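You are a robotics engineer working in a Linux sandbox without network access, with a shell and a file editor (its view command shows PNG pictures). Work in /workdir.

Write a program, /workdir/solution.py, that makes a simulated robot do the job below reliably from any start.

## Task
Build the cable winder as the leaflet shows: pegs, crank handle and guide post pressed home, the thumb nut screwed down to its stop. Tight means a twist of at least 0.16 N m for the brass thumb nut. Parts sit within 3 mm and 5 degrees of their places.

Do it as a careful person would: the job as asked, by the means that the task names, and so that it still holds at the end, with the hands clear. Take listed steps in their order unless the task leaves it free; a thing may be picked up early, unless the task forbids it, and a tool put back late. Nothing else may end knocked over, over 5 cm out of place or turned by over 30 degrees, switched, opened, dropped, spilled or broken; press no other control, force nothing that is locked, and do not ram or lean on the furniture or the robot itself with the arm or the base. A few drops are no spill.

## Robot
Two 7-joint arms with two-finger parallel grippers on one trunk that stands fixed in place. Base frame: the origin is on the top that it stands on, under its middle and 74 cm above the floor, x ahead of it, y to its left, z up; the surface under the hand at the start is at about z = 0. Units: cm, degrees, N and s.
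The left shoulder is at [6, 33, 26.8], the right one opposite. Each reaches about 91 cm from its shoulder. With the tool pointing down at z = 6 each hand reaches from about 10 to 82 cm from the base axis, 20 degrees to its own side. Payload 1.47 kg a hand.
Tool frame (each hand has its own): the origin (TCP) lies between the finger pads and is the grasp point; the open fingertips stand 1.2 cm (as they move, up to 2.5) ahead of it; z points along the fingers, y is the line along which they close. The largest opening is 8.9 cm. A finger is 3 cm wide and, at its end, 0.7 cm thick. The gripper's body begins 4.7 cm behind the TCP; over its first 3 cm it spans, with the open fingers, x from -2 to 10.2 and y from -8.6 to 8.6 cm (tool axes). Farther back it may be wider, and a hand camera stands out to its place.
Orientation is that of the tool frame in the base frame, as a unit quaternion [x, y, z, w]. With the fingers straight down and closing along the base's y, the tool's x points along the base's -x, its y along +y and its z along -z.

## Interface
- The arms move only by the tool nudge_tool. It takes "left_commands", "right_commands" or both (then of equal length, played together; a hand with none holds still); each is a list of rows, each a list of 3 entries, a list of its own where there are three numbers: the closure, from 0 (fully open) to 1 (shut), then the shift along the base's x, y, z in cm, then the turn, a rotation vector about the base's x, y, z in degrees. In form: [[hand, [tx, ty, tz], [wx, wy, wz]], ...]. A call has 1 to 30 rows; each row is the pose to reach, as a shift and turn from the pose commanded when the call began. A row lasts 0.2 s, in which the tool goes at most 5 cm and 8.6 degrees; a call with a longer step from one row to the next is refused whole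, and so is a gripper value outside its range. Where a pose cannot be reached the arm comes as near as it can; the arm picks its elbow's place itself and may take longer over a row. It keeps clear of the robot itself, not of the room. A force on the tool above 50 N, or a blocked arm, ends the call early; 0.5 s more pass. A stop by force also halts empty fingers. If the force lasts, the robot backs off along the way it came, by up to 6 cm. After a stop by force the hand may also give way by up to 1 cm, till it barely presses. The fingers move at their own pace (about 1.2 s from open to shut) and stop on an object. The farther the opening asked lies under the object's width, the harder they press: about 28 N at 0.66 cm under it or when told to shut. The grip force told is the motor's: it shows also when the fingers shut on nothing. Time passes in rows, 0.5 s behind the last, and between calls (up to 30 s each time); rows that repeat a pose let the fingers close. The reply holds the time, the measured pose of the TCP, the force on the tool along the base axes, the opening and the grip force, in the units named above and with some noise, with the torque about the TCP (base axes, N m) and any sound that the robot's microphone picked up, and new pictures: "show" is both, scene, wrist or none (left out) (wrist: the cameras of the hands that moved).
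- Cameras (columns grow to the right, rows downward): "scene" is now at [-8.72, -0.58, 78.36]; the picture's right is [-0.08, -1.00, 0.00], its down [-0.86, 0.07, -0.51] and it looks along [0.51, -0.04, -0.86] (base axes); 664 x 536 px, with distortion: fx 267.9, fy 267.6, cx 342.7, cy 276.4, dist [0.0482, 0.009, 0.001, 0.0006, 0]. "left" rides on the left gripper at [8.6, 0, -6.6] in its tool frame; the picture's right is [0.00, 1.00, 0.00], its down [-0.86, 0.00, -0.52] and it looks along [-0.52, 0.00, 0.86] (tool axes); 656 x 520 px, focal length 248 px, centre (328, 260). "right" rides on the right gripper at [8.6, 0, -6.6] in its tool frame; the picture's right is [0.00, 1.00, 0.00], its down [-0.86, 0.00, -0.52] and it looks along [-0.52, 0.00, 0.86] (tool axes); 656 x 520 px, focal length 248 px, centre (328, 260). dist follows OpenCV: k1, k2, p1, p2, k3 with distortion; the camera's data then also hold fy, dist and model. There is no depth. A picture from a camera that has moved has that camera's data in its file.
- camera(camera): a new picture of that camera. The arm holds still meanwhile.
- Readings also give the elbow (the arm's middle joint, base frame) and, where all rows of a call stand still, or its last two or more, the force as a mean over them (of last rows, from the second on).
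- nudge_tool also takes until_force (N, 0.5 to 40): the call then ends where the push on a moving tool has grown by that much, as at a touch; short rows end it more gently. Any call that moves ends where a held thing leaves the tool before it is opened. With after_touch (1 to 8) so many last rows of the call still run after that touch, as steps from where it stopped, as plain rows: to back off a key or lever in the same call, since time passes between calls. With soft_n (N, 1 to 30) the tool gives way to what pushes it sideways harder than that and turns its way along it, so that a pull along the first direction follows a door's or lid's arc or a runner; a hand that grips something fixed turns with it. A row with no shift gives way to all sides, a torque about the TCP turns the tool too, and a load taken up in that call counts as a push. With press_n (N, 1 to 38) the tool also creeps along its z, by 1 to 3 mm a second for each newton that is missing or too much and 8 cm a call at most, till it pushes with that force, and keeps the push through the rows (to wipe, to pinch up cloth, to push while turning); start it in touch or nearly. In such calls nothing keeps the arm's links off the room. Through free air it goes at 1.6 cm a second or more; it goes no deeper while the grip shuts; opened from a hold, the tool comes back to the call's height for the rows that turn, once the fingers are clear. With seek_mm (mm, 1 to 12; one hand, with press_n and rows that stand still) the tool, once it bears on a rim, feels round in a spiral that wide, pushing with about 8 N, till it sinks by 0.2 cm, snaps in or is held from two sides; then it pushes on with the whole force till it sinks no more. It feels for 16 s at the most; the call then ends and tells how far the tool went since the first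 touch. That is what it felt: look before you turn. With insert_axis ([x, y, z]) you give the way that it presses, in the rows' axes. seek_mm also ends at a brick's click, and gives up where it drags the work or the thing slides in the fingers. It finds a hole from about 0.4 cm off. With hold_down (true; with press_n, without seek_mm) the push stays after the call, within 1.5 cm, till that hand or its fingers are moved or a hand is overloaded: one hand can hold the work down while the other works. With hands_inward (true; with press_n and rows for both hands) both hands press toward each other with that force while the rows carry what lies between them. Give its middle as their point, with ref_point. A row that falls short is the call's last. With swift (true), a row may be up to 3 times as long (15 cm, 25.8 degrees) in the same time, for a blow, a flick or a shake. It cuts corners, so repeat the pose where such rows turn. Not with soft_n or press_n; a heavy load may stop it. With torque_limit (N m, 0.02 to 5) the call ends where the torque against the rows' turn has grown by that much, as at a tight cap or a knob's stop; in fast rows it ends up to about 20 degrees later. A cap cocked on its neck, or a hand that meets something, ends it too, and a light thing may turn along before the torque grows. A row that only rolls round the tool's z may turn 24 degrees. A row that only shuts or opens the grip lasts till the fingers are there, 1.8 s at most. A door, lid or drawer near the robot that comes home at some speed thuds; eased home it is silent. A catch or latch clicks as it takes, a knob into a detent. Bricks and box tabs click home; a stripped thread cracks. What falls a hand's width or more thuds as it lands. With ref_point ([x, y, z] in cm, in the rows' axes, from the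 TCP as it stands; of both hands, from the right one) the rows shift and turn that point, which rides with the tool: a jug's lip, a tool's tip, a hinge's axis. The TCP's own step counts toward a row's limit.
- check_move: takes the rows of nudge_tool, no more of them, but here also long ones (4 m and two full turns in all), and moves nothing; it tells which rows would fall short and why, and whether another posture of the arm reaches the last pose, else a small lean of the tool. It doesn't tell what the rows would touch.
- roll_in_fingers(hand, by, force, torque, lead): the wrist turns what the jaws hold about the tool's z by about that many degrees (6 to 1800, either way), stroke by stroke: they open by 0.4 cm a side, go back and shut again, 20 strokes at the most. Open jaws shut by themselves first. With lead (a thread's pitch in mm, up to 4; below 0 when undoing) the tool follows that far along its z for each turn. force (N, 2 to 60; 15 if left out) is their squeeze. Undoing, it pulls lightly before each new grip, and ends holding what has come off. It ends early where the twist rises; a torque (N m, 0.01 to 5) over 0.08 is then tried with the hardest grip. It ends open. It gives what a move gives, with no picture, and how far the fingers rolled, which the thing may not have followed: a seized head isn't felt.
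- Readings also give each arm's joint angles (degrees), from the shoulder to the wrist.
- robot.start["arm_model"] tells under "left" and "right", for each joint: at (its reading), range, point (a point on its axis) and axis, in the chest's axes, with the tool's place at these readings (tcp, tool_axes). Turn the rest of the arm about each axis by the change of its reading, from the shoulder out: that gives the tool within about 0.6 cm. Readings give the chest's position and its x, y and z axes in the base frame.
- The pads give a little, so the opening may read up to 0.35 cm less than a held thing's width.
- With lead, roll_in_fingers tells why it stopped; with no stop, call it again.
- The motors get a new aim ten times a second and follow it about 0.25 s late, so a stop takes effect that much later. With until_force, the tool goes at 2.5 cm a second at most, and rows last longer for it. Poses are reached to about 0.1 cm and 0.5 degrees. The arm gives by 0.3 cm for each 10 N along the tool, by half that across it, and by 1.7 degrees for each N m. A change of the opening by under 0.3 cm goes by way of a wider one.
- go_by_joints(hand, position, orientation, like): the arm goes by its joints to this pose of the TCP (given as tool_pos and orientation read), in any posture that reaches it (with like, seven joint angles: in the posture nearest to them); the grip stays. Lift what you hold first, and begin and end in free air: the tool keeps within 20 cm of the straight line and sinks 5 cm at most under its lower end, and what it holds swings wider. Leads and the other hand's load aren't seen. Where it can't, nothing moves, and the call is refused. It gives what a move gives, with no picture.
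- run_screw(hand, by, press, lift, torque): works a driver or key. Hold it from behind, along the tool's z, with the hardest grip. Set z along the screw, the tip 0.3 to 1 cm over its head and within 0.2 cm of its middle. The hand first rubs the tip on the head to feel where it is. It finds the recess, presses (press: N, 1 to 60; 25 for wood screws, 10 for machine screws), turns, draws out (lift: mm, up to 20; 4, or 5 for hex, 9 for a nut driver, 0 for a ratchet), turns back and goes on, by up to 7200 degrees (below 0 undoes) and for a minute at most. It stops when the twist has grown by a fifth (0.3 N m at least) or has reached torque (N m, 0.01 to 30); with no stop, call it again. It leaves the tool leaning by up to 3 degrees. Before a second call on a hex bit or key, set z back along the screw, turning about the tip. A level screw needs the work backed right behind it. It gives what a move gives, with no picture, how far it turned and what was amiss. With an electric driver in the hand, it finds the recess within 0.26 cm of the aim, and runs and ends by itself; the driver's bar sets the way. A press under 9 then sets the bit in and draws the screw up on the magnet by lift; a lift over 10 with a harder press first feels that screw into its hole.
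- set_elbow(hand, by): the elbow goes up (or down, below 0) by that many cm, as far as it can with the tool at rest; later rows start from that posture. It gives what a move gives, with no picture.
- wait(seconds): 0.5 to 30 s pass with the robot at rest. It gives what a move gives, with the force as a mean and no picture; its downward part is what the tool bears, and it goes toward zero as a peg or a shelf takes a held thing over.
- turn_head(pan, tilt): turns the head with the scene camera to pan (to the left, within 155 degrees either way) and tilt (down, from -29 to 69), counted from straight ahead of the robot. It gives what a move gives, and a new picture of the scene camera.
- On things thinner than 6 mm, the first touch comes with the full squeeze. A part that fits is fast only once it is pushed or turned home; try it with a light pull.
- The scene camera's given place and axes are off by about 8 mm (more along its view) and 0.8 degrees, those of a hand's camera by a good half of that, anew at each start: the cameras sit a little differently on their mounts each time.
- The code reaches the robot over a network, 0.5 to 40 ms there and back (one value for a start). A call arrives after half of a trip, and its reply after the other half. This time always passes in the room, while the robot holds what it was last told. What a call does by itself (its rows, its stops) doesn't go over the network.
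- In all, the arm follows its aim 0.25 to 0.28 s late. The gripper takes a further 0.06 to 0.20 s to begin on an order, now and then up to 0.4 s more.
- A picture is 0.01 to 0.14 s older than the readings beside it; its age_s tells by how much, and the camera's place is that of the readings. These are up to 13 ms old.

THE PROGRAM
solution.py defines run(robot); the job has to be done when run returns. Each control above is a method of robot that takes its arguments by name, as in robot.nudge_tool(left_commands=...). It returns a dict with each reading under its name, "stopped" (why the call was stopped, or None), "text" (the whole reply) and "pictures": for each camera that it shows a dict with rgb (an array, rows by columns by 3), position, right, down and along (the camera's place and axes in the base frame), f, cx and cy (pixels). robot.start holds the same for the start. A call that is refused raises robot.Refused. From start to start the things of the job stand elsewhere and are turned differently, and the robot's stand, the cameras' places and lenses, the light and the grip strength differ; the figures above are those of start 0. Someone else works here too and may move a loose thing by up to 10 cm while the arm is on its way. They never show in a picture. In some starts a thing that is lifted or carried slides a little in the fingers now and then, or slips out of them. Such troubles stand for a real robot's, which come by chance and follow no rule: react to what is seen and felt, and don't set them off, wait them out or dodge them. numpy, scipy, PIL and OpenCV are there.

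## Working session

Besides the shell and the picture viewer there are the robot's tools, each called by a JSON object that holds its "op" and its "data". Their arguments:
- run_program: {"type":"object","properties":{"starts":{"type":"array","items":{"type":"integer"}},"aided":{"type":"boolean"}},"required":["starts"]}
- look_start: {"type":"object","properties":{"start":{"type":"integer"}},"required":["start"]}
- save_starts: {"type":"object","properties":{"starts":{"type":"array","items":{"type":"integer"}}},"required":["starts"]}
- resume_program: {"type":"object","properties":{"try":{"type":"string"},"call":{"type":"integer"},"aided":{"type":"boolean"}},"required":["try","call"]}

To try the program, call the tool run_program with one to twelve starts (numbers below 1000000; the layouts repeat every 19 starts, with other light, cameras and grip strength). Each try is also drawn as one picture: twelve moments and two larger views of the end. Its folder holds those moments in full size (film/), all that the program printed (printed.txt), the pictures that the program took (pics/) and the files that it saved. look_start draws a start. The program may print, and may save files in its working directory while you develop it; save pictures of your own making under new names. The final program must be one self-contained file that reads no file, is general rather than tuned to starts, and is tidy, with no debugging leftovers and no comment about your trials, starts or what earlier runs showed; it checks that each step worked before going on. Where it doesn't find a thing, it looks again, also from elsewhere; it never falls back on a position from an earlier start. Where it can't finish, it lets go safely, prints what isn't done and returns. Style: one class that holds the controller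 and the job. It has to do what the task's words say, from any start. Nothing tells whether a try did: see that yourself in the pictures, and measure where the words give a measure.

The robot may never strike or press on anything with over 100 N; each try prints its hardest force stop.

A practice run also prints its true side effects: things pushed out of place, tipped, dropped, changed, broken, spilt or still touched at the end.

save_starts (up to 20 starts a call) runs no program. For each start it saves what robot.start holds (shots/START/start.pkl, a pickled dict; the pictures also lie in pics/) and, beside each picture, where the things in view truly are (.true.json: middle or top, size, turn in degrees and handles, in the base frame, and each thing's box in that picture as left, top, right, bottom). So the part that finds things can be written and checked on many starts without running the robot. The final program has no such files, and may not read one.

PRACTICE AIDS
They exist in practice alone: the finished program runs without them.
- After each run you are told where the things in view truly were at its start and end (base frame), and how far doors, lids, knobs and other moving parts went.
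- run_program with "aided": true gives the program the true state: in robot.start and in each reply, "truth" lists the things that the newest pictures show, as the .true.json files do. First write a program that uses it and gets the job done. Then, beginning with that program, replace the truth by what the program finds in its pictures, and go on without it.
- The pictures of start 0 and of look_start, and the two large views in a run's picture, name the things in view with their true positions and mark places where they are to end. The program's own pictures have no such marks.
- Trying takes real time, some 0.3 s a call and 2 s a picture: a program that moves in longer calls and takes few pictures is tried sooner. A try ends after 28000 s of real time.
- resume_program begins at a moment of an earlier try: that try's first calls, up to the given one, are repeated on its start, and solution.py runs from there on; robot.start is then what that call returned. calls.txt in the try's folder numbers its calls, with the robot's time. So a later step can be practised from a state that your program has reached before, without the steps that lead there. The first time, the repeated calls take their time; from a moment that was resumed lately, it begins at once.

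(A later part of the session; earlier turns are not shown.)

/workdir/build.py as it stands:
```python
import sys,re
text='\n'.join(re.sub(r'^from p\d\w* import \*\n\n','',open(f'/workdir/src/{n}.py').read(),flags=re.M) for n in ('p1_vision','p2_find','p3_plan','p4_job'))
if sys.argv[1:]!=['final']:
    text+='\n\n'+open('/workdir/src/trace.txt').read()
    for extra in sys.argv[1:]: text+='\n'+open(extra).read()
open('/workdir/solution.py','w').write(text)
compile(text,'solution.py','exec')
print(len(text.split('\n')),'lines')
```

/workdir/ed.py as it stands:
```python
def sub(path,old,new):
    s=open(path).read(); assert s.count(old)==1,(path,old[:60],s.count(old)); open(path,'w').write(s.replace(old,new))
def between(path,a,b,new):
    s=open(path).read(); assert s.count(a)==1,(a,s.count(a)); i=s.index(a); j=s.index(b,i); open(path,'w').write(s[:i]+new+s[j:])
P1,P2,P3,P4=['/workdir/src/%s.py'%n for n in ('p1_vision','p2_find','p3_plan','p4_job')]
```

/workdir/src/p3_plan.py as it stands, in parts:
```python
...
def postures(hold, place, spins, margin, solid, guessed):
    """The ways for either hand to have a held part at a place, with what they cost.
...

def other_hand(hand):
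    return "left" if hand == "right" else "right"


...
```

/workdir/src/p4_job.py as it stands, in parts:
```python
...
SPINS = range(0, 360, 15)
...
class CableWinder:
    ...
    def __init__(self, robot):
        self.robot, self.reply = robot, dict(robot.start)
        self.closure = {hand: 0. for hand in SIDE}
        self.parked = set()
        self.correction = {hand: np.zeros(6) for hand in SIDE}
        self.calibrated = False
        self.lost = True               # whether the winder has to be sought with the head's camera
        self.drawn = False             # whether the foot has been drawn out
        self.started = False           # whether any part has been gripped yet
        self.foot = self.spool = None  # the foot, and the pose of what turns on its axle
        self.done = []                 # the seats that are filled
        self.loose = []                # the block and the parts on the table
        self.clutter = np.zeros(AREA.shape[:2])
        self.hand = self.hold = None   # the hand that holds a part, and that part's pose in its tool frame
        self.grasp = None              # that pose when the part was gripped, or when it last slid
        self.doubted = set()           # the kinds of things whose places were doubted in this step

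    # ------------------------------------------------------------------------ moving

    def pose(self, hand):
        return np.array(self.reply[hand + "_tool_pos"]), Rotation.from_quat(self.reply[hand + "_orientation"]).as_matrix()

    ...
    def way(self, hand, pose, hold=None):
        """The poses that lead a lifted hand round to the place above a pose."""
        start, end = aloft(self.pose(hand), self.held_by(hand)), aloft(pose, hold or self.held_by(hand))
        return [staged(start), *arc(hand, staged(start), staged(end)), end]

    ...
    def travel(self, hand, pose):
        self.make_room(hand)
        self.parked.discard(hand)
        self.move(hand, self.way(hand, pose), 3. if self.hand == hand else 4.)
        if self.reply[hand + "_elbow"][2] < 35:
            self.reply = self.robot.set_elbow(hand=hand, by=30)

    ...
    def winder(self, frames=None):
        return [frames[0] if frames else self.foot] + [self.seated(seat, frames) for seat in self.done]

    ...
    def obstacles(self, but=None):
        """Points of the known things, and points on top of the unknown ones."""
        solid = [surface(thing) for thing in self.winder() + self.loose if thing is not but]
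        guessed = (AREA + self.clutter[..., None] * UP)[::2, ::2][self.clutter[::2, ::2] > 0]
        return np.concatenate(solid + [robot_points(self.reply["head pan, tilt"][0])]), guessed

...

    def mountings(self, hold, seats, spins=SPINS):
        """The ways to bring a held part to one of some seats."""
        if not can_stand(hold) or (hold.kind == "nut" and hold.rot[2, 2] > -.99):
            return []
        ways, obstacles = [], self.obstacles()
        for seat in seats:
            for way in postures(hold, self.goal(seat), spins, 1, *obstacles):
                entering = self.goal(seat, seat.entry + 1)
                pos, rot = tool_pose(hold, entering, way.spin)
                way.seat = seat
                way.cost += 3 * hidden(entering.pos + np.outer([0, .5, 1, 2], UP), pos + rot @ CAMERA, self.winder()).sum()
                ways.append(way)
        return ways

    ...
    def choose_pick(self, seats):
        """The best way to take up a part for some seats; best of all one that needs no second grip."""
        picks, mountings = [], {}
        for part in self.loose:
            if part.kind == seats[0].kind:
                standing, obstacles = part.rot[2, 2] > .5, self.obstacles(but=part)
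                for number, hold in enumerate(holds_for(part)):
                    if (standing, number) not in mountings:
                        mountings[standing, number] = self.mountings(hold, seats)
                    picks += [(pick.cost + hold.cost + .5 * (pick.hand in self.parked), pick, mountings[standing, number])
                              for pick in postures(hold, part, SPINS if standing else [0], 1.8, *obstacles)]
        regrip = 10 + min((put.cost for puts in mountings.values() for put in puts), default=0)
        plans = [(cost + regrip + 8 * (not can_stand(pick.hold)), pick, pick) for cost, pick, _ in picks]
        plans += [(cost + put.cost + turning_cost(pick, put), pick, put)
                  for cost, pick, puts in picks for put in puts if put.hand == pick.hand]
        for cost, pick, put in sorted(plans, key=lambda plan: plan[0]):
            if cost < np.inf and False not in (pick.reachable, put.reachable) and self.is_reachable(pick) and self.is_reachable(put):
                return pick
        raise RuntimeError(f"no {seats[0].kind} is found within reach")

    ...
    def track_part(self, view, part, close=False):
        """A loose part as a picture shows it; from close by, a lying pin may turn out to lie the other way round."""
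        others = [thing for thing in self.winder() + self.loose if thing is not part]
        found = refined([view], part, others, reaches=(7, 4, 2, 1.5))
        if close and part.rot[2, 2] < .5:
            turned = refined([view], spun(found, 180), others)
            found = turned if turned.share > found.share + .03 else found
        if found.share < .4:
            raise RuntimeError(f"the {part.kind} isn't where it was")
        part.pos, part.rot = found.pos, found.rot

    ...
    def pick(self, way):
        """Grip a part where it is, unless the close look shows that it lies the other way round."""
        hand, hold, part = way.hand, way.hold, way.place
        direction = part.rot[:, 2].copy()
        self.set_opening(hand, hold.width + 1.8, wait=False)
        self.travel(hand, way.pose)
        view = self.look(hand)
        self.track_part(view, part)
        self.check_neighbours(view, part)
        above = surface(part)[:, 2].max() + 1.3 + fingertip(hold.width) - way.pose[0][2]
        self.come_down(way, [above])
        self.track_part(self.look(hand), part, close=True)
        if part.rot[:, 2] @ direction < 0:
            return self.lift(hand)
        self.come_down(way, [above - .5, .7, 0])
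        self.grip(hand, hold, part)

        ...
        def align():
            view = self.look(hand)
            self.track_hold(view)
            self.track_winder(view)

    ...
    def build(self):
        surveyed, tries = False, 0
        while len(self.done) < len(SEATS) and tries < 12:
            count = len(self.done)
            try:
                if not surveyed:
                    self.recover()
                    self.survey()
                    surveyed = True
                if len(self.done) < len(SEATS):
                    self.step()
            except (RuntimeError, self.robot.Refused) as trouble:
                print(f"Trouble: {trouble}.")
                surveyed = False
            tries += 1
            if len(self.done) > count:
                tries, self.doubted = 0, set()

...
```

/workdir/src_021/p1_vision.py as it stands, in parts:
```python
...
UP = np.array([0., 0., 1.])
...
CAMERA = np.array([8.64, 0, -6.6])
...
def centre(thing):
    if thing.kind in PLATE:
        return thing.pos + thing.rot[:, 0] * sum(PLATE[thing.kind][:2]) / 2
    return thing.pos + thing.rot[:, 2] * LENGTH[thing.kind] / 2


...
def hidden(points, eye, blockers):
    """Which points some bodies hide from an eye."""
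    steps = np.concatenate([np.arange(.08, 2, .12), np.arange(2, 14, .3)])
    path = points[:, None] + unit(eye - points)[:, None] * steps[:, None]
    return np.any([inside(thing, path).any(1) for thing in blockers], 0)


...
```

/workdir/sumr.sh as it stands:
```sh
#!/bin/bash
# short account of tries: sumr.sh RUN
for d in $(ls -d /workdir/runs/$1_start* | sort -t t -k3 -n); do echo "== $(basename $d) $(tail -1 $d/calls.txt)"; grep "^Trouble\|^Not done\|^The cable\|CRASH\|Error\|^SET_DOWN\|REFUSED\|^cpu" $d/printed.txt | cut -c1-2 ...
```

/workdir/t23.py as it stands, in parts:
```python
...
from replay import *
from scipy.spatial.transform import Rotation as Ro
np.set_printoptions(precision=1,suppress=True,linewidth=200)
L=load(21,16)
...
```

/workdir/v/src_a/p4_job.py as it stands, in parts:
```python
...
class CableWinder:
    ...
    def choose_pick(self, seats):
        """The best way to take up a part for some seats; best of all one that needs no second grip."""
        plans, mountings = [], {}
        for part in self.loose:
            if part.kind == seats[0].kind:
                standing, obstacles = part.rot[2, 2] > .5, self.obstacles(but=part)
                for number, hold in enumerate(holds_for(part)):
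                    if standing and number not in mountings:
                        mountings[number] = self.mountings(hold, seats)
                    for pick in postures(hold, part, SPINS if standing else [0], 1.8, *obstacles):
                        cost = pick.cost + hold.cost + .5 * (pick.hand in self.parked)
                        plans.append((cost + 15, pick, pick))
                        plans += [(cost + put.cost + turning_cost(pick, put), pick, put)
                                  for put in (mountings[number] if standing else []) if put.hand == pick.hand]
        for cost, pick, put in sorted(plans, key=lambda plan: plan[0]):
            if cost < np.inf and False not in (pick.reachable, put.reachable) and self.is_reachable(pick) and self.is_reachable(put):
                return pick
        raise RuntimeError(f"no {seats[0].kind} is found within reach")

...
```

```bash
cd /workdir; cat > /tmp/e2.py <<'E'
from ed import *
sub(P1,"from scipy.spatial.transform import Rotation\n","from scipy.spatial.distance import cdist\nfrom scipy.spatial.transform import Rotation\n")
sub(P3,'''def other_hand(hand):''','''def sight_line(way):
    """The place of a way's part, and that of the camera as it looks at it from a little higher."""
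    return np.array([centre(way.place), way.pose[0] + way.pose[1] @ CAMERA + 5 * UP])


def is_obstructed(way, solid):
    return cdist(np.linspace(*sight_line(way), 20)[3:], solid).min() < .7


def other_hand(hand):''')
sub(P4,'''        self.doubted = set()           # the kinds of things whose places were doubted in this step
''','''        self.doubted = set()           # the kinds of things whose places were doubted in this step
        self.tried = []                # the lines of sight of the ways that were taken in this step
''')
sub(P4,'''    def mountings(self, hold, seats, spins=SPINS):''','''    def repeats(self, way):
        """How often a way like this one has been taken in vain."""
        return sum(np.linalg.norm(sight_line(way) - line) < 5 for line in self.tried)

    def mountings(self, hold, seats, spins=SPINS):''')
sub(P4,'''                way.seat = seat
                way.cost += 3 * hidden(entering.pos + np.outer([0, .5, 1, 2], UP), pos + rot @ CAMERA, self.winder()).sum()
''','''                unseen = hidden(entering.pos + np.outer([0, .5, 1, 2], UP), pos + rot @ CAMERA, self.winder())
                way.seat, way.cost = seat, way.cost + 3 * unseen.sum() + self.repeats(way)
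''')
sub(P4,'''                    picks += [(pick.cost + hold.cost + .5 * (pick.hand in self.parked), pick, mountings[standing, number])
                              for pick in postures(hold, part, SPINS if standing else [0], 1.8, *obstacles)]
''','''                    for pick in postures(hold, part, SPINS if standing else [0], 1.8, *obstacles):
                        cost = 4 * is_obstructed(pick, obstacles[0]) + 2 * self.repeats(pick) + .5 * (pick.hand in self.parked)
                        picks.append((pick.cost + hold.cost + cost, pick, mountings[standing, number]))
''')
sub(P4,'''        direction = part.rot[:, 2].copy()
''','''        direction = part.rot[:, 2].copy()
        self.tried.append(sight_line(way))
''')
sub(P4,'''        self.travel(hand, way.pose)
        align()
''','''        self.tried.append(sight_line(way))
        self.travel(hand, way.pose)
        align()
''')
sub(P4,"tries, self.doubted = 0, set()","tries, self.doubted, self.tried = 0, set(), []")
sub(P4,"        if found.share < .4:\n","        if found.share < .3:\n")
E
PYTHONPATH=/workdir python3 /tmp/e2.py; python3 t17.py 15 | tail -11; python3 build.py
```

```text
== start 15 foot [26.3  4.5  0. ] -89
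   ring   at  15.6  -2.9 right tilt -18 swing    3 cost  0.0 hc 1.2 -> swing   -1 cost  0.0 spin 75 2.7s
   blue   at   9.8  20.0 right tilt -18 swing -117 cost  0.0 hc 1.2 -> swing  -60 cost  0.2 spin 0 2.3s
   peg    at  34.3  -6.9 right tilt   0 swing  -58 cost  0.0 hc 0.0 -> swing  -57 cost  0.8 spin -255 11.1s
   peg    at  14.1 -15.5 left  tilt   0 swing  -25 cost  0.0 hc 0.0 -> swing  -32 cost  0.7 spin -255 7.5s
   peg    at   8.6 -18.7 left  tilt   0 swing  -48 cost  0.1 hc 0.0 -> swing -120 cost  0.9 spin 45 4.8s
   peg    at  27.8 -27.2 right tilt -35 swing   87 cost  0.0 hc 1.8 -> RELAY (lying); best mount right tilt 0 cost 0.9 1.7s
   yellow at  29.6  20.6 right tilt -18 swing   93 cost  0.3 hc 1.2 -> swing -105 cost  0.1 spin 0 2.3s
   nut    at  35.8  -1.5 right tilt   0 swing  -62 cost  0.0 hc 0.0 -> swing  -61 cost  0.0 spin -255 1.4s
   handle at  40.2 -18.9 right tilt   0 swing  -22 cost  0.0 hc 0.0 -> swing  -17 cost  0.6 spin 135 2.8s
   post   at   7.9  -5.0 right tilt   0 swing -116 cost  0.2 hc 0.0 -> swing -114 cost  0.1 spin -300 5.9s
1523 lines
```

{"op": "run_program", "data": {"starts": [5,16,21,24,35,34], "aided": true}}

```text
start 5: the program ran to its end; ended at 877 s after 402 calls; force stops 0; side effects: none; picture: runs/024_start5/film.png
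truly, at the start (base frame, cm): winder foot middle [20.9, -36.2, 5.8], turned 180.0 degrees; orange bearing ring middle [36.5, -41.6, 0.6], turned -46.0 degrees; blue disc middle [14.5, -17.8, 1.6], turned -147.0 degrees; yellow disc middle [33.0, -13.9, 1.3], turned -179.0 degrees; winding peg middle [35.0, -21.7, 2.7], turned 160.0 degrees; winding peg middle [39.1, -36.2, 2.7], turned -45.0 degrees; winding peg middle [9.7, -59.8, 2.7], turned -35.0 degrees; winding peg middle [35.7, -29.9, 2.7], turned 9.0 degrees; brass thumb nut middle [45.7, -45.7, 0.7], turned 129.0 degrees; red crank handle middle [48.2, -33.3, 2.7], turned 176.0 degrees; black guide post middle [18.4, -44.8, 3.6], turned -148.0 degrees; black fuse cap middle [41.5, -1.5, 1.3], turned 90.0 degrees; ceramic fuse middle [42.8, 5.5, 2.0], turned 90.0 degrees; purple cell middle [43.9, 11.5, 3.5], turned -90.0 degrees; green blanking plug middle [39.8, 12.0, 2.4], turned 90.0 degrees; purple cell middle [47.7, 11.5, 3.5], turned 90.0 degrees
truly, at the end (base frame, cm): winder foot middle [25.1, -27.6, 5.8], turned -143.0 degrees; blue disc middle [27.1, -26.2, 4.6], turned -144.0 degrees; yellow disc middle [27.1, -26.2, 8.9], turned -144.0 degrees; winding peg middle [29.5, -24.4, 5.9], turned 166.0 degrees; winding peg middle [28.8, -28.6, 5.9], turned -27.0 degrees; winding peg middle [25.3, -23.8, 5.9], turned 82.0 degrees; winding peg middle [24.6, -27.9, 5.9], turned -81.0 degrees; brass thumb nut middle [27.0, -26.2, 10.9], turned 174.0 degrees; red crank handle middle [23.7, -25.6, 10.4], turned -133.0 degrees; black guide post middle [20.3, -31.3, 4.3], turned -98.0 degrees; peg block middle [31.5, -54.5, 0.9], turned -90.0 degrees; small parts block middle [33.0, 64.5, 1.0],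 turned -90.0 degrees; cable winder leaflet middle [61.3, -39.3, 13.3], turned -93.0 degrees; battery case middle [29.5, 88.0, 1.1], turned -90.0 degrees; plug block middle [42.8, 26.0, 1.8], turned -90.0 degrees; orange case lid middle [42.0, 88.0, 0.9], turned -90.0 degrees
396 t867 nudge r 8 [20.5, -31.96, 7.96] F [-0.2, 4.2, 7.6] w 1.74 21.7 e54 press_n=13  snap
   397 t869 nudge r 3 [20.5, -31.96, 7.95] F [-0.7, -0.4, 0.2] w 2.74 0.1 e54  
   398 t871 nudge r 7 [20.34, -31.98, 17.43] F [0.2, -1.0, 0.7] w 2.74 0.1 e50  
   399 t872 nudge r 1 [20.35, -31.98, 17.4] F [-0.2, -0.1, 0.6] w 2.74 0.1 e50 show=wrist  
  * is_seated ('post', True, array([-0.02, -0.01,  0.05, -0.  ])) ['0.82/107']
The post is mounted.
  * complete [ 27.03 -25.97] -143.1 spool -143.9 ['0.82/107']
FINISH 
RECOVER 
   400 t873 nudge r 3 [20.34, -31.97, 17.4] F [1.4, -0.3, -0.5] w 2.74 0.0 e50  
   401 t874 nudge r 1 [20.4, -31.93, 17.38] F [0.2, 0.1, 0.1] w 2.74 0.1 e50  
   402 t877 nudge r 10 [30.04, -56.0, 30.11] F [-0.8, 0.6, 0.7] w 2.74 0.2 e54  
The cable winder is built.
cpu 71

start 16: the program ran to its end; ended at 762 s after 334 calls; force stops 0; side effects: none; picture: runs/024_start16/film.png
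truly, at the start (base frame, cm): winder foot middle [16.9, 3.4, 5.8], turned 152.0 degrees; orange bearing ring middle [30.1, 1.6, 0.6], turned 88.0 degrees; blue disc middle [23.4, 23.4, 1.6], turned 171.0 degrees; yellow disc middle [38.0, 14.8, 1.3], turned -89.0 degrees; winding peg middle [8.5, -19.3, 2.7], turned -56.0 degrees; winding peg middle [38.1, -2.2, 2.7], turned -8.0 degrees; winding peg middle [42.6, -28.6, 2.7], turned 89.0 degrees; winding peg middle [13.5, -27.2, 2.7], turned 49.0 degrees; brass thumb nut middle [33.2, -6.5, 0.7], turned -126.0 degrees; red crank handle middle [37.5, -23.3, 2.7], turned -179.0 degrees; black guide post middle [34.4, -0.2, 3.6], turned -3.0 degrees; cable winder leaflet middle [55.3, -4.0, 13.3], turned -92.0 degrees; black fuse cap middle [36.5, 33.5, 1.3], turned 90.0 degrees; peg block middle [26.5, -19.5, 0.9], turned -90.0 degrees; ceramic fuse middle [37.8, 40.5, 2.0], turned 90.0 degrees; purple cell middle [42.7, 46.5, 3.5], turned 90.0 degrees
truly, at the end (base frame, cm): winder foot middle [17.0, 3.7, 5.8], turned 153.0 degrees; blue disc middle [19.2, 2.6, 4.6], turned 140.0 degrees; yellow disc middle [19.2, 2.7, 9.0], turned 141.0 degrees; winding peg middle [21.1, 4.9, 5.9], turned -66.0 degrees; winding peg middle [21.5, 0.7, 6.0], turned -27.0 degrees; winding peg middle [16.9, 4.5, 5.8], turned 159.0 degrees; winding peg middle [17.3, 0.3, 5.9], turned -117.0 degrees; brass thumb nut middle [19.2, 2.7, 10.9], turned -125.0 degrees; red crank handle middle [18.8, 6.2, 10.4], turned -123.0 degrees; black guide post middle [11.7, 6.5, 4.2], turned 19.0 degrees; silver battery charger middle [34.8, 56.0, 3.4], turned 90.0 degrees; green blanking plug middle [34.8, 47.0, 2.4], turned 90.0 degrees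; purple cell middle [38.9, 46.5, 3.5], turned -90.0 degrees; plug block middle [37.8, 61.0, 1.8], turned -90.0 degrees; purple cell middle [42.7, 46.5, 3.5], turned 90.0 degrees; charging bar leaflet middle [57.8, 59.0, 13.3], turned -90.0 degrees
0.1] w 2.79 0.0 e56  
   328 t749 nudge r 7 [11.7, 6.42, 16.93] F [0.0, 0.0, 0.4] w 2.79 0.0 e57  
   329 t750 nudge r 1 [11.66, 6.42, 16.92] F [0.4, -0.5, -0.5] w 2.79 0.0 e57 show=wrist  
  * is_seated ('post', True, array([0.01, 0.01, 0.1 , 0.  ])) ['0.76/93']
The post is mounted.
  * complete [19.27  2.63] 153.3 spool 140.8 ['0.76/93']
FINISH 
RECOVER 
   330 t752 nudge r 3 [11.66, 6.42, 16.92] F [0.3, 1.0, -0.4] w 2.79 0.1 e57  
   331 t753 nudge r 1 [11.65, 6.45, 17.6] F [0.7, -0.3, -0.8] w 2.79 0.0 e56  
   332 t757 nudge r 20 [36.07, -21.73, 23.15] F [-0.7, -0.3, -0.5] w 2.79 0.0 e53  
   333 t762 nudge r 20 [29.95, -56.09, 29.93] F [0.4, -0.3, 0.7] w 2.79 0.1 e51  
   334 t762 nudge r 1 [30.05, -55.92, 29.95] F [-0.6, -0.4, 0.4] w 2.79 0.1 e51  
The cable winder is built.
cpu 66

start 21: the program ran to its end; ended at 1150 s after 522 calls; force stops 0; side effects: none; picture: runs/024_start21/film.png
truly, at the start (base frame, cm): winder foot middle [12.8, -2.8, 5.8], turned 93.0 degrees; orange bearing ring middle [30.5, 1.6, 0.6], turned 98.0 degrees; blue disc middle [14.9, 18.6, 1.6], turned 145.0 degrees; yellow disc middle [35.4, 21.9, 1.3], turned 103.0 degrees; winding peg middle [44.5, -18.7, 2.7], turned 133.0 degrees; winding peg middle [26.4, 5.7, 2.7], turned -148.0 degrees; winding peg middle [25.7, 22.7, 2.7], turned -40.0 degrees; winding peg middle [39.9, 2.1, 2.7], turned 31.0 degrees; brass thumb nut middle [24.7, -34.4, 0.7], turned -103.0 degrees; red crank handle middle [34.7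, -22.9, 2.7], turned 141.0 degrees; black guide post middle [37.2, -4.9, 3.6], turned -104.0 degrees; cable winder leaflet middle [56.1, 6.0, 13.3], turned -91.0 degrees; peg block middle [26.5, -19.5, 0.9], turned -90.0 degrees; black fuse cap middle [36.5, 33.5, 1.3], turned 90.0 degrees; ceramic fuse middle [37.8, 40.5, 2.0], turned 90.0 degrees; purple cell middle [38.9, 46.5, 3.5], turned -90.0 degrees
truly, at the end (base frame, cm): winder foot middle [12.8, -2.6, 5.8], turned 92.0 degrees; blue disc middle [12.8, -5.0, 4.6], turned 93.0 degrees; yellow disc middle [12.8, -5.0, 8.9], turned 94.0 degrees; winding peg middle [13.0, -8.0, 5.9], turned 45.0 degrees; winding peg middle [15.8, -4.8, 5.9], turned -171.0 degrees; winding peg middle [12.7, -2.0, 5.9], turned -23.0 degrees; brass thumb nut middle [12.9, -5.0, 10.9], turned -102.0 degrees; red crank handle middle [15.1, -2.4, 10.4], turned -172.0 degrees; black guide post middle [12.6, 3.5, 4.2], turned -68.0 degrees; silver battery charger middle [34.8, 56.0, 3.4], turned 90.0 degrees; green blanking plug middle [34.8, 47.0, 2.4], turned 90.0 degrees; purple cell middle [38.9, 46.5, 3.5], turned -90.0 degrees; plug block middle [37.8, 61.0, 1.8], turned -90.0 degrees; purple cell middle [42.7, 46.5, 3.5], turned 90.0 degrees; charging bar leaflet middle [57.8, 59.0, 13.3], turned -90.0 degrees; black fuse cap middle [36.5, 33.5, 1.3], turned 90.0 degrees
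s_n=13  snap
   516 t1139 nudge r 3 [12.82, 3.92, 7.87] F [-0.1, 0.3, -0.1] w 2.74 0.0 e55  
   517 t1141 nudge r 7 [12.71, 3.76, 16.91] F [-0.1, 0.3, 0.1] w 2.74 0.1 e56  
   518 t1141 nudge r 1 [12.7, 3.77, 16.87] F [-0.4, 0.2, -0.4] w 2.74 0.0 e56 show=wrist  
  * is_seated ('post', True, array([ 0.02, -0.  , -0.29, -0.  ])) ['0.84/85']
The post is mounted.
  * complete [12.81 -5.11] 92.2 spool 94.0 ['0.84/85']
FINISH 
RECOVER 
   519 t1143 nudge r 3 [12.7, 3.77, 16.87] F [-0.2, 0.1, -1.7] w 2.74 0.1 e56  
   520 t1144 nudge r 1 [12.68, 3.77, 17.55] F [-0.4, -0.4, -0.3] w 2.74 0.0 e56  
   521 t1149 nudge r 20 [33.62, -48.35, 28.01] F [-0.1, 0.6, -0.3] w 2.74 0.0 e55  
   522 t1150 nudge r 4 [30.12, -55.98, 30.04] F [0.5, -0.9, -0.8] w 2.74 0.1 e55  
The cable winder is built.
cpu 139

start 24: the program ran to its end; ended at 788 s after 363 calls; force stops 0; side effects: none; picture: runs/024_start24/film.png
truly, at the start (base frame, cm): winder foot middle [20.9, -36.2, 5.8], turned 180.0 degrees; orange bearing ring middle [36.5, -41.6, 0.6], turned -46.0 degrees; blue disc middle [14.5, -17.8, 1.6], turned -147.0 degrees; yellow disc middle [33.0, -13.9, 1.3], turned -179.0 degrees; winding peg middle [35.0, -21.7, 2.7], turned 160.0 degrees; winding peg middle [39.1, -36.2, 2.7], turned -45.0 degrees; winding peg middle [9.7, -59.8, 2.7], turned -35.0 degrees; winding peg middle [35.7, -29.9, 2.7], turned 9.0 degrees; brass thumb nut middle [45.7, -45.7, 0.7], turned 129.0 degrees; red crank handle middle [48.2, -33.3, 2.7], turned 176.0 degrees; black guide post middle [18.4, -44.8, 3.6], turned -148.0 degrees; purple cell middle [47.7, 11.5, 3.5], turned 90.0 degrees; ceramic fuse middle [42.8, 5.5, 2.0], turned 90.0 degrees; purple cell middle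 [43.9, 11.5, 3.5], turned -90.0 degrees; black fuse cap middle [41.5, -1.5, 1.3], turned 90.0 degrees; green blanking plug middle [39.8, 12.0, 2.4], turned 90.0 degrees
truly, at the end (base frame, cm): winder foot middle [24.1, -36.7, 5.8], turned 177.0 degrees; orange bearing ring middle [26.5, -36.8, 2.4], turned -51.0 degrees; blue disc middle [26.5, -36.8, 4.6], turned 179.0 degrees; yellow disc middle [26.5, -36.8, 8.9], turned 178.0 degrees; winding peg middle [23.6, -36.8, 5.9], turned 123.0 degrees; winding peg middle [26.5, -39.8, 5.9], turned -64.0 degrees; winding peg middle [29.5, -36.9, 5.9], turned -8.0 degrees; brass thumb nut middle [26.5, -36.8, 10.9], turned -15.0 degrees; red crank handle middle [24.2, -34.4, 10.4], turned 174.0 degrees; black guide post middle [18.1, -36.5, 4.2], turned -122.0 degrees; peg block middle [31.5, -54.5, 0.9], turned -90.0 degrees; small parts block middle [33.0, 64.5, 1.0], turned -90.0 degrees; cable winder leaflet middle [61.3, -39.3, 13.3], turned -93.0 degrees; battery case middle [29.5, 88.0, 1.1], turned -90.0 degrees; plug block middle [42.8, 26.0, 1.8], turned -90.0 degrees; silver battery charger middle [39.8, 21.0, 3.4], turned 90.0 degrees
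57 t778 nudge r 8 [18.05, -37.37, 9.2] F [1.3, 0.0, 8.0] w 1.8 18.8 e52 press_n=13  snap
   358 t780 nudge r 3 [18.05, -37.37, 9.19] F [-0.9, 0.2, -0.1] w 2.79 0.1 e52  
   359 t782 nudge r 6 [18.14, -37.12, 17.19] F [0.4, -0.2, 0.2] w 2.79 0.0 e48  
   360 t782 nudge r 1 [18.13, -37.16, 17.19] F [-0.5, 0.2, 0.4] w 2.79 0.1 e48 show=wrist  
  * is_seated ('post', True, array([ 0.  , -0.01, -0.11, -0.  ])) ['0.96/95']
The post is mounted.
  * complete [ 26.62 -36.74] 177.3 spool 178.4 ['0.96/95']
FINISH 
RECOVER 
   361 t784 nudge r 3 [18.13, -37.16, 17.18] F [-0.4, 0.8, 0.4] w 2.79 0.1 e48  
   362 t784 nudge r 1 [18.12, -37.17, 17.46] F [-0.5, 0.1, -0.2] w 2.79 0.0 e48  
   363 t788 nudge r 13 [29.92, -55.82, 30.09] F [-0.4, -0.7, -0.2] w 2.79 0.0 e54  
The cable winder is built.
cpu 65

start 35: the program ran to its end; ended at 721 s after 331 calls; force stops 0; side effects: none; picture: runs/024_start35/film.png
truly, at the start (base frame, cm): winder foot middle [16.9, 3.4, 5.8], turned 152.0 degrees; orange bearing ring middle [30.1, 1.6, 0.6], turned 88.0 degrees; blue disc middle [23.4, 23.4, 1.6], turned 171.0 degrees; yellow disc middle [38.0, 14.8, 1.3], turned -89.0 degrees; winding peg middle [8.5, -19.3, 2.7], turned -56.0 degrees; winding peg middle [38.1, -2.2, 2.7], turned -8.0 degrees; winding peg middle [42.6, -28.7, 2.7], turned 89.0 degrees; winding peg middle [13.5, -27.2, 2.7], turned 49.0 degrees; brass thumb nut middle [33.2, -6.6, 0.7], turned -126.0 degrees; red crank handle middle [37.5, -23.3, 2.7], turned -179.0 degrees; black guide post middle [34.4, -0.2, 3.6], turned -3.0 degrees; cable winder leaflet middle [55.3, -4.0, 13.3], turned -92.0 degrees; peg block middle [26.5, -19.5, 0.9], turned -90.0 degrees; black fuse cap middle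 [36.5, 33.5, 1.3], turned 90.0 degrees; ceramic fuse middle [37.8, 40.5, 2.0], turned 90.0 degrees
truly, at the end (base frame, cm): winder foot middle [16.9, 3.4, 5.8], turned 152.0 degrees; blue disc middle [19.1, 2.3, 4.6], turned 149.0 degrees; yellow disc middle [19.1, 2.3, 8.9], turned 149.0 degrees; winding peg middle [20.6, 4.8, 5.9], turned -58.0 degrees; winding peg middle [21.7, 0.7, 5.9], turned -23.0 degrees; winding peg middle [16.5, 3.8, 5.9], turned 153.0 degrees; winding peg middle [17.5, -0.3, 5.9], turned -74.0 degrees; brass thumb nut middle [19.1, 2.3, 10.9], turned -143.0 degrees; red crank handle middle [18.2, 5.6, 10.4], turned -116.0 degrees; black guide post middle [11.6, 6.3, 4.2], turned 27.0 degrees; silver battery charger middle [34.8, 56.0, 3.4], turned 90.0 degrees; green blanking plug middle [34.8, 47.0, 2.4], turned 90.0 degrees; purple cell middle [38.9, 46.5, 3.5], turned -90.0 degrees; plug block middle [37.8, 61.0, 1.8], turned -90.0 degrees; purple cell middle [42.7, 46.5, 3.5], turned 90.0 degrees; charging bar leaflet middle [57.9, 59.0, 13.3], turned -90.0 degrees
] w 2.77 0.1 e56  
   325 t708 nudge r 7 [11.59, 6.2, 16.98] F [-0.1, -0.4, -0.3] w 2.77 0.0 e57  
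   326 t709 nudge r 1 [11.61, 6.2, 16.96] F [0.2, -0.8, -0.5] w 2.77 0.2 e57 show=wrist  
  * is_seated ('post', True, array([ 0.  ,  0.01, -0.04,  0.  ])) ['0.80/93']
The post is mounted.
  * complete [19.13  2.25] 151.3 spool 148.9 ['0.80/93']
FINISH 
RECOVER 
   327 t710 nudge r 3 [11.6, 6.19, 16.95] F [-0.7, 0.5, -0.1] w 2.77 0.0 e57  
   328 t711 nudge r 1 [11.6, 6.26, 17.51] F [0.5, 0.1, 0.3] w 2.77 0.1 e56  
   329 t716 nudge r 20 [35.89, -21.85, 22.92] F [0.4, -0.2, -0.4] w 2.77 0.0 e53  
   330 t720 nudge r 20 [30.13, -56.05, 30.23] F [-0.7, 0.2, -0.4] w 2.77 0.0 e52  
   331 t721 nudge r 1 [30.03, -55.93, 29.96] F [0.2, -0.2, 0.1] w 2.77 0.1 e52  
The cable winder is built.
cpu 66

start 34: the program ran to its end; ended at 769 s after 343 calls; force stops 0; side effects: none; picture: runs/024_start34/film.png
truly, at the start (base frame, cm): winder foot middle [26.3, 2.1, 5.8], turned -89.0 degrees; orange bearing ring middle [15.6, -2.9, 0.6], turned 60.0 degrees; blue disc middle [9.8, 19.9, 1.6], turned 58.0 degrees; yellow disc middle [29.6, 20.5, 1.3], turned 115.0 degrees; winding peg middle [34.2, -6.9, 2.7], turned 165.0 degrees; winding peg middle [27.7, -29.8, 0.7], turned -179.0 degrees; winding peg middle [8.6, -18.7, 2.7], turned -176.0 degrees; winding peg middle [14.1, -15.4, 2.7], turned -161.0 degrees; brass thumb nut middle [35.8, -1.6, 0.7], turned 71.0 degrees; red crank handle middle [40.1, -18.8, 2.7], turned 42.0 degrees; black guide post middle [7.9, -5.0, 3.6], turned -58.0 degrees; peg block middle [26.5, -19.5, 0.9], turned -90.0 degrees; cable winder leaflet middle [56.7, 2.7, 13.3], turned -90.0 degrees; black fuse cap middle [36.5, 33.5, 1.3], turned 90.0 degrees; light switch rocker middle [68.5, -42.0, 45.3], turned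 to 7.0 degrees (shut -7.0, open 7.0)
truly, at the end (base frame, cm): winder foot middle [26.3, 2.2, 5.8], turned -89.0 degrees; blue disc middle [26.2, 4.6, 4.6], turned 85.0 degrees; yellow disc middle [26.2, 4.6, 8.9], turned -95.0 degrees; winding peg middle [26.0, 1.6, 5.9], turned 178.0 degrees; winding peg middle [23.3, 4.8, 5.9], turned -14.0 degrees; winding peg middle [26.5, 7.6, 5.9], turned -168.0 degrees; winding peg middle [29.2, 4.4, 5.9], turned -133.0 degrees; brass thumb nut middle [26.2, 4.6, 10.9], turned 95.0 degrees; red crank handle middle [23.7, 2.4, 10.4], turned 100.0 degrees; black guide post middle [26.4, -3.9, 4.2], turned -87.0 degrees; silver battery charger middle [34.8, 56.0, 3.4], turned 90.0 degrees; green blanking plug middle [34.8, 47.0, 2.4], turned 90.0 degrees; purple cell middle [38.9, 46.5, 3.5], turned -90.0 degrees; plug block middle [37.8, 61.0, 1.8], turned -90.0 degrees; purple cell middle [42.7, 46.5, 3.5], turned 90.0 degrees; charging bar leaflet middle [57.9, 59.0, 13.3], turned -90.0 degrees
truly, parts that move: light switch rocker turns from -7 (shut) to 7 (open) degrees: 7 at the start, 7 to 7 on the way, 7 at the end

   337 t758 nudge r 8 [26.43, -3.85, 7.42] F [-4.3, -1.9, 14.4] w 1.81 16.4 e56 press_n=13  snap
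   338 t760 nudge r 3 [26.42, -3.86, 7.42] F [0.9, 0.1, -0.2] w 2.78 0.1 e56  
   339 t762 nudge r 7 [26.41, -3.88, 16.97] F [0.4, -0.3, -0.1] w 2.78 0.0 e55  
   340 t763 nudge r 1 [26.44, -3.89, 16.98] F [-0.4, -0.3, 0.4] w 2.78 0.0 e55 show=wrist  
  * is_seated ('post', True, array([ 0.  ,  0.01, -0.01,  0.  ])) ['0.85/93']
The post is mounted.
  * complete [26.17  4.74] -88.9 spool -94.5 ['0.85/93']
FINISH 
RECOVER 
   341 t764 nudge r 3 [26.44, -3.9, 16.97] F [-0.6, 0.5, -0.1] w 2.78 0.0 e55  
   342 t765 nudge r 1 [26.44, -3.89, 17.48] F [-0.3, -0.3, 0.3] w 2.78 0.0 e55  
   343 t769 nudge r 18 [29.9, -56.12, 30.24] F [0.5, 0.6, -0.1] w 2.78 0.0 e54  
The cable winder is built.
cpu 89
```

```bash
cd /workdir; ./sumr.sh 024; grep -n "DRAW_OUT" -A16 runs/024_start5/printed.txt | cut -c1-200;  grep -n "^Trouble\|track_winder\|complete\|take_stock" runs/024_start5/printed.txt | cut -c1-150 | head -20
```

```text
== 024_start5 402 876.6 s nudge_tool
      1 Trouble: the winder isn't where it was.
      1 The cable winder is built.
      1 cpu 71
   seeks 4, aligns 22
== 024_start16 334 762.4 s nudge_tool
      1 The cable winder is built.
      1 cpu 66
   seeks 4, aligns 20
== 024_start21 522 1150.1 s nudge_tool
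      1 Trouble: the right hand touched something on its way down.
      1 Trouble: the right hand was stopped in row 15 (right hand): the held thing left the tool; the commanded pose is now the measured one.
      1 SET_DOWN 
      1 Trouble: the left hand was stopped in row 14 (left hand): the held thing left the tool; the commanded pose is now the measured one.
      1 Trouble: the left hand was stopped in row 16 (left hand): the held thing left the tool; the commanded pose is now the measured one.
      1 The cable winder is built.
      1 cpu 139
   seeks 4, aligns 20
== 024_start24 363 787.7 s nudge_tool
      1 The cable winder is built.
      1 cpu 65
   seeks 4, aligns 21
== 024_start34 343 769.3 s nudge_tool
      1 The cable winder is built.
      1 cpu 89
   seeks 6, aligns 20
== 024_start35 331 720.9 s nudge_tool
      1 The cable winder is built.
      1 cpu 66
   seeks 2, aligns 20
33:DRAW_OUT 
34-   37 t92 nudge l 20 [29.83, 55.99, 30.11] F [-0.9, 0.1, 0.3] w 0.68 0.1 e45  
35-   38 t94 nudge l 1 [29.99, 55.96, 29.96] F [0.8, -0.7, 0.0] w 0.68 0.1 e45  
36-   40 t97 nudge r 9 [23.62, -36.49, 17.66] F [0.0, 0.0, 0.5] w 2.57 0.1 e50  
37-   41 t97 nudge r 1 [23.62, -36.48, 17.65] F [0.3, 0.3, -0.1] w 2.57 0.1 e50 show=wrist  
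38-  * track_winder failed ['0.06/242']
39-Trouble: the winder isn't where it was.
40-RECOVER 
41-   42 t99 nudge r 3 [23.63, -36.48, 17.66] F [0.9, -0.4, 0.0] w 2.57 0.1 e50  
42-   43 t99 nudge r 1 [23.63, -36.48, 17.65] F [-0.2, -0.3, -0.5] w 2.57 0.0 e50  
43-SURVEY 
44-   45 t104 nudge r 20 [24.35, -43.24, 21.3] F [0.2, -0.1, -0.8] w 0.49 0.0 e45  
45-   46 t106 nudge r 9 [23.98, -46.26, 22.89] F [0.7, -1.0, -0.1] w 0.49 0.0 e49  
46-   47 t107 nudge r 1 [23.98, -46.25, 22.89] F [0.2, 0.4, 0.2] w 0.49 0.1 e49 show=wrist  
47-   49 t110 nudge r 10 [38.22, -36.18, 22.91] F [0.3, 0.9, -1.5] w 0.49 0.0 e53  
48-   50 t110 nudge r 1 [38.2, -36.2, 22.91] F [0.5, 0.3, -0.6] w 0.49 0.0 e53 show=wrist  
49-   52 t114 nudge r 18 [39.71, -54.15, 23.09] F [-0.2, -0.6, 0.2] w 0.49 0.0 e55  
--
67:DRAW_OUT 
68-   73 t160 nudge l 20 [29.74, 56.33, 29.74] F [0.3, 0.0, 0.7] w 0.68 0.0 e30  
69-   74 t162 nudge l 1 [29.95, 55.93, 30.08] F [-0.2, 0.2, -1.2] w 0.68 0.0 e30  
70-   76 t165 nudge r 12 [23.73, -27.12, 17.22] F [0.0, -0.1, -0.1] w 2.54 0.0 e49  
71-   77 t166 nudge r 1 [23.77, -27.13, 17.25] F [-0.7, -0.6, -0.5] w 2.54 0.1 e49 show=wrist  
72-  * track_winder [ 23.47 -26.89] -147.4 spool [0. 0.] -147.5 ['0.86/242']
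73-   78 t167 nudge r 1 [23.77, -27.12, 15.94] F [0.0, 0.3, 1.1] w 2.54 0.0 e50 until_force=6  
74-   79 t170 nudge r 5 [23.83, -27.27, 9.34] F [-0.1, 0.0, -0.3] w 2.54 0.0 e53 until_force=6  
75-   80 t171 nudge r 1 [23.78, -27.14, 8.22] F [-0.4, 0.0, -0.9] w 2.54 0.0 e53 until_force=6  
76-   81 t173 nudge r 3 [23.85, -27.22, 8.23] F [0.2, 0.8, -0.2] w 0.8 27.8 e53  
77-   82 t176 nudge r 14 [27.4, -26.49, 8.08] F [-9.6, -4.8, 2.9] w 0.8 27.9 e55  
78-   83 t178 nudge r 3 [27.39, -26.49, 8.08] F [0.1, -0.2, -0.9] w 2.56 0.0 e55  
79-   84 t180 nudge r 7 [27.71, -26.38, 17.63] F [0.7, -0.2, 1.1] w 2.56 0.0 e52  
80-SURVEY 
81-   86 t185 nudge r 20 [25.78, -33.49, 21.33] F [0.2, 0.2, -0.5] w 0.51 0.0 e43  
82-   87 t187 nudge r 10 [24.26, -36.12, 22.98] F [-0.9, 0.1, 0.2] w 0.51 0.0 e46  
83-   88 t188 nudge r 1 [24.26, -36.13, 22.98] F [0.9, 0.4, 0.1] w 0.51 0.1 e46 show=wrist  
32:  * take_stock missing []; block[ 31.53 -54.42  -0.  ] blue[ 14.54 -17.76  -0.  ] yellow[ 32.97 -13.84   0.  ] ring[ 36.56 -41.58  -0.  ] nut[ 45.6
38:  * track_winder failed ['0.06/242']
39:Trouble: the winder isn't where it was.
66:  * take_stock missing []; block[ 31.51 -54.41  -0.  ] blue[ 14.55 -17.75  -0.  ] yellow[ 32.98 -13.84   0.  ] ring[ 36.57 -41.57  -0.  ] nut[ 45.6
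72:  * track_winder [ 23.47 -26.89] -147.4 spool [0. 0.] -147.5 ['0.86/242']
102:  * take_stock missing []; block[ 31.52 -54.4   -0.  ] blue[ 14.55 -17.78  -0.  ] yellow[ 32.99 -13.86   0.  ] ring[ 36.59 -41.57  -0.  ] nut[ 45.
122:  * track_winder [ 26.9  -26.04] -142.9 spool [0. 0.] -147.4 ['0.90/242']
127:  * track_winder [ 26.9  -26.04] -142.9 spool [0. 0.] -147.4 ['0.88/239']
141:  * complete [ 26.92 -26.08] -143.0 spool -147.4 ['0.86/74']
160:  * track_winder [ 27.01 -26.25] -143.0 spool [-0.01 -0.02] -147.4 ['0.78/242']
165:  * track_winder [ 26.97 -26.25] -143.0 spool [-0.01 -0.01] -147.4 ['0.76/220']
179:  * complete [ 26.97 -26.23] -143.1 spool -146.9 ['0.90/255']
198:  * track_winder [ 27.03 -26.19] -143.0 spool [-0.01 -0.03] -146.7 ['0.89/391']
203:  * track_winder [ 26.99 -26.26] -142.9 spool [ 0.01 -0.02] -146.7 ['0.85/261']
215:  * complete [ 26.98 -26.21] -142.9 spool -148.6 ['0.85/89']
234:  * track_winder [ 26.95 -26.1 ] -143.1 spool [ 0.   -0.04] -148.8 ['0.84/467']
239:  * track_winder [ 26.91 -26.1 ] -143.1 spool [ 0.01 -0.07] -149.3 ['0.78/323']
251:  * complete [ 26.93 -26.09] -143.0 spool -145.7 ['0.88/90']
271:  * track_winder [ 27.09 -26.11] -142.5 spool [-0.03 -0.01] -145.9 ['0.79/497']
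276:  * track_winder [ 27.09 -26.2 ] -142.6 spool [-0.05  0.03] -145.9 ['0.73/344']
```

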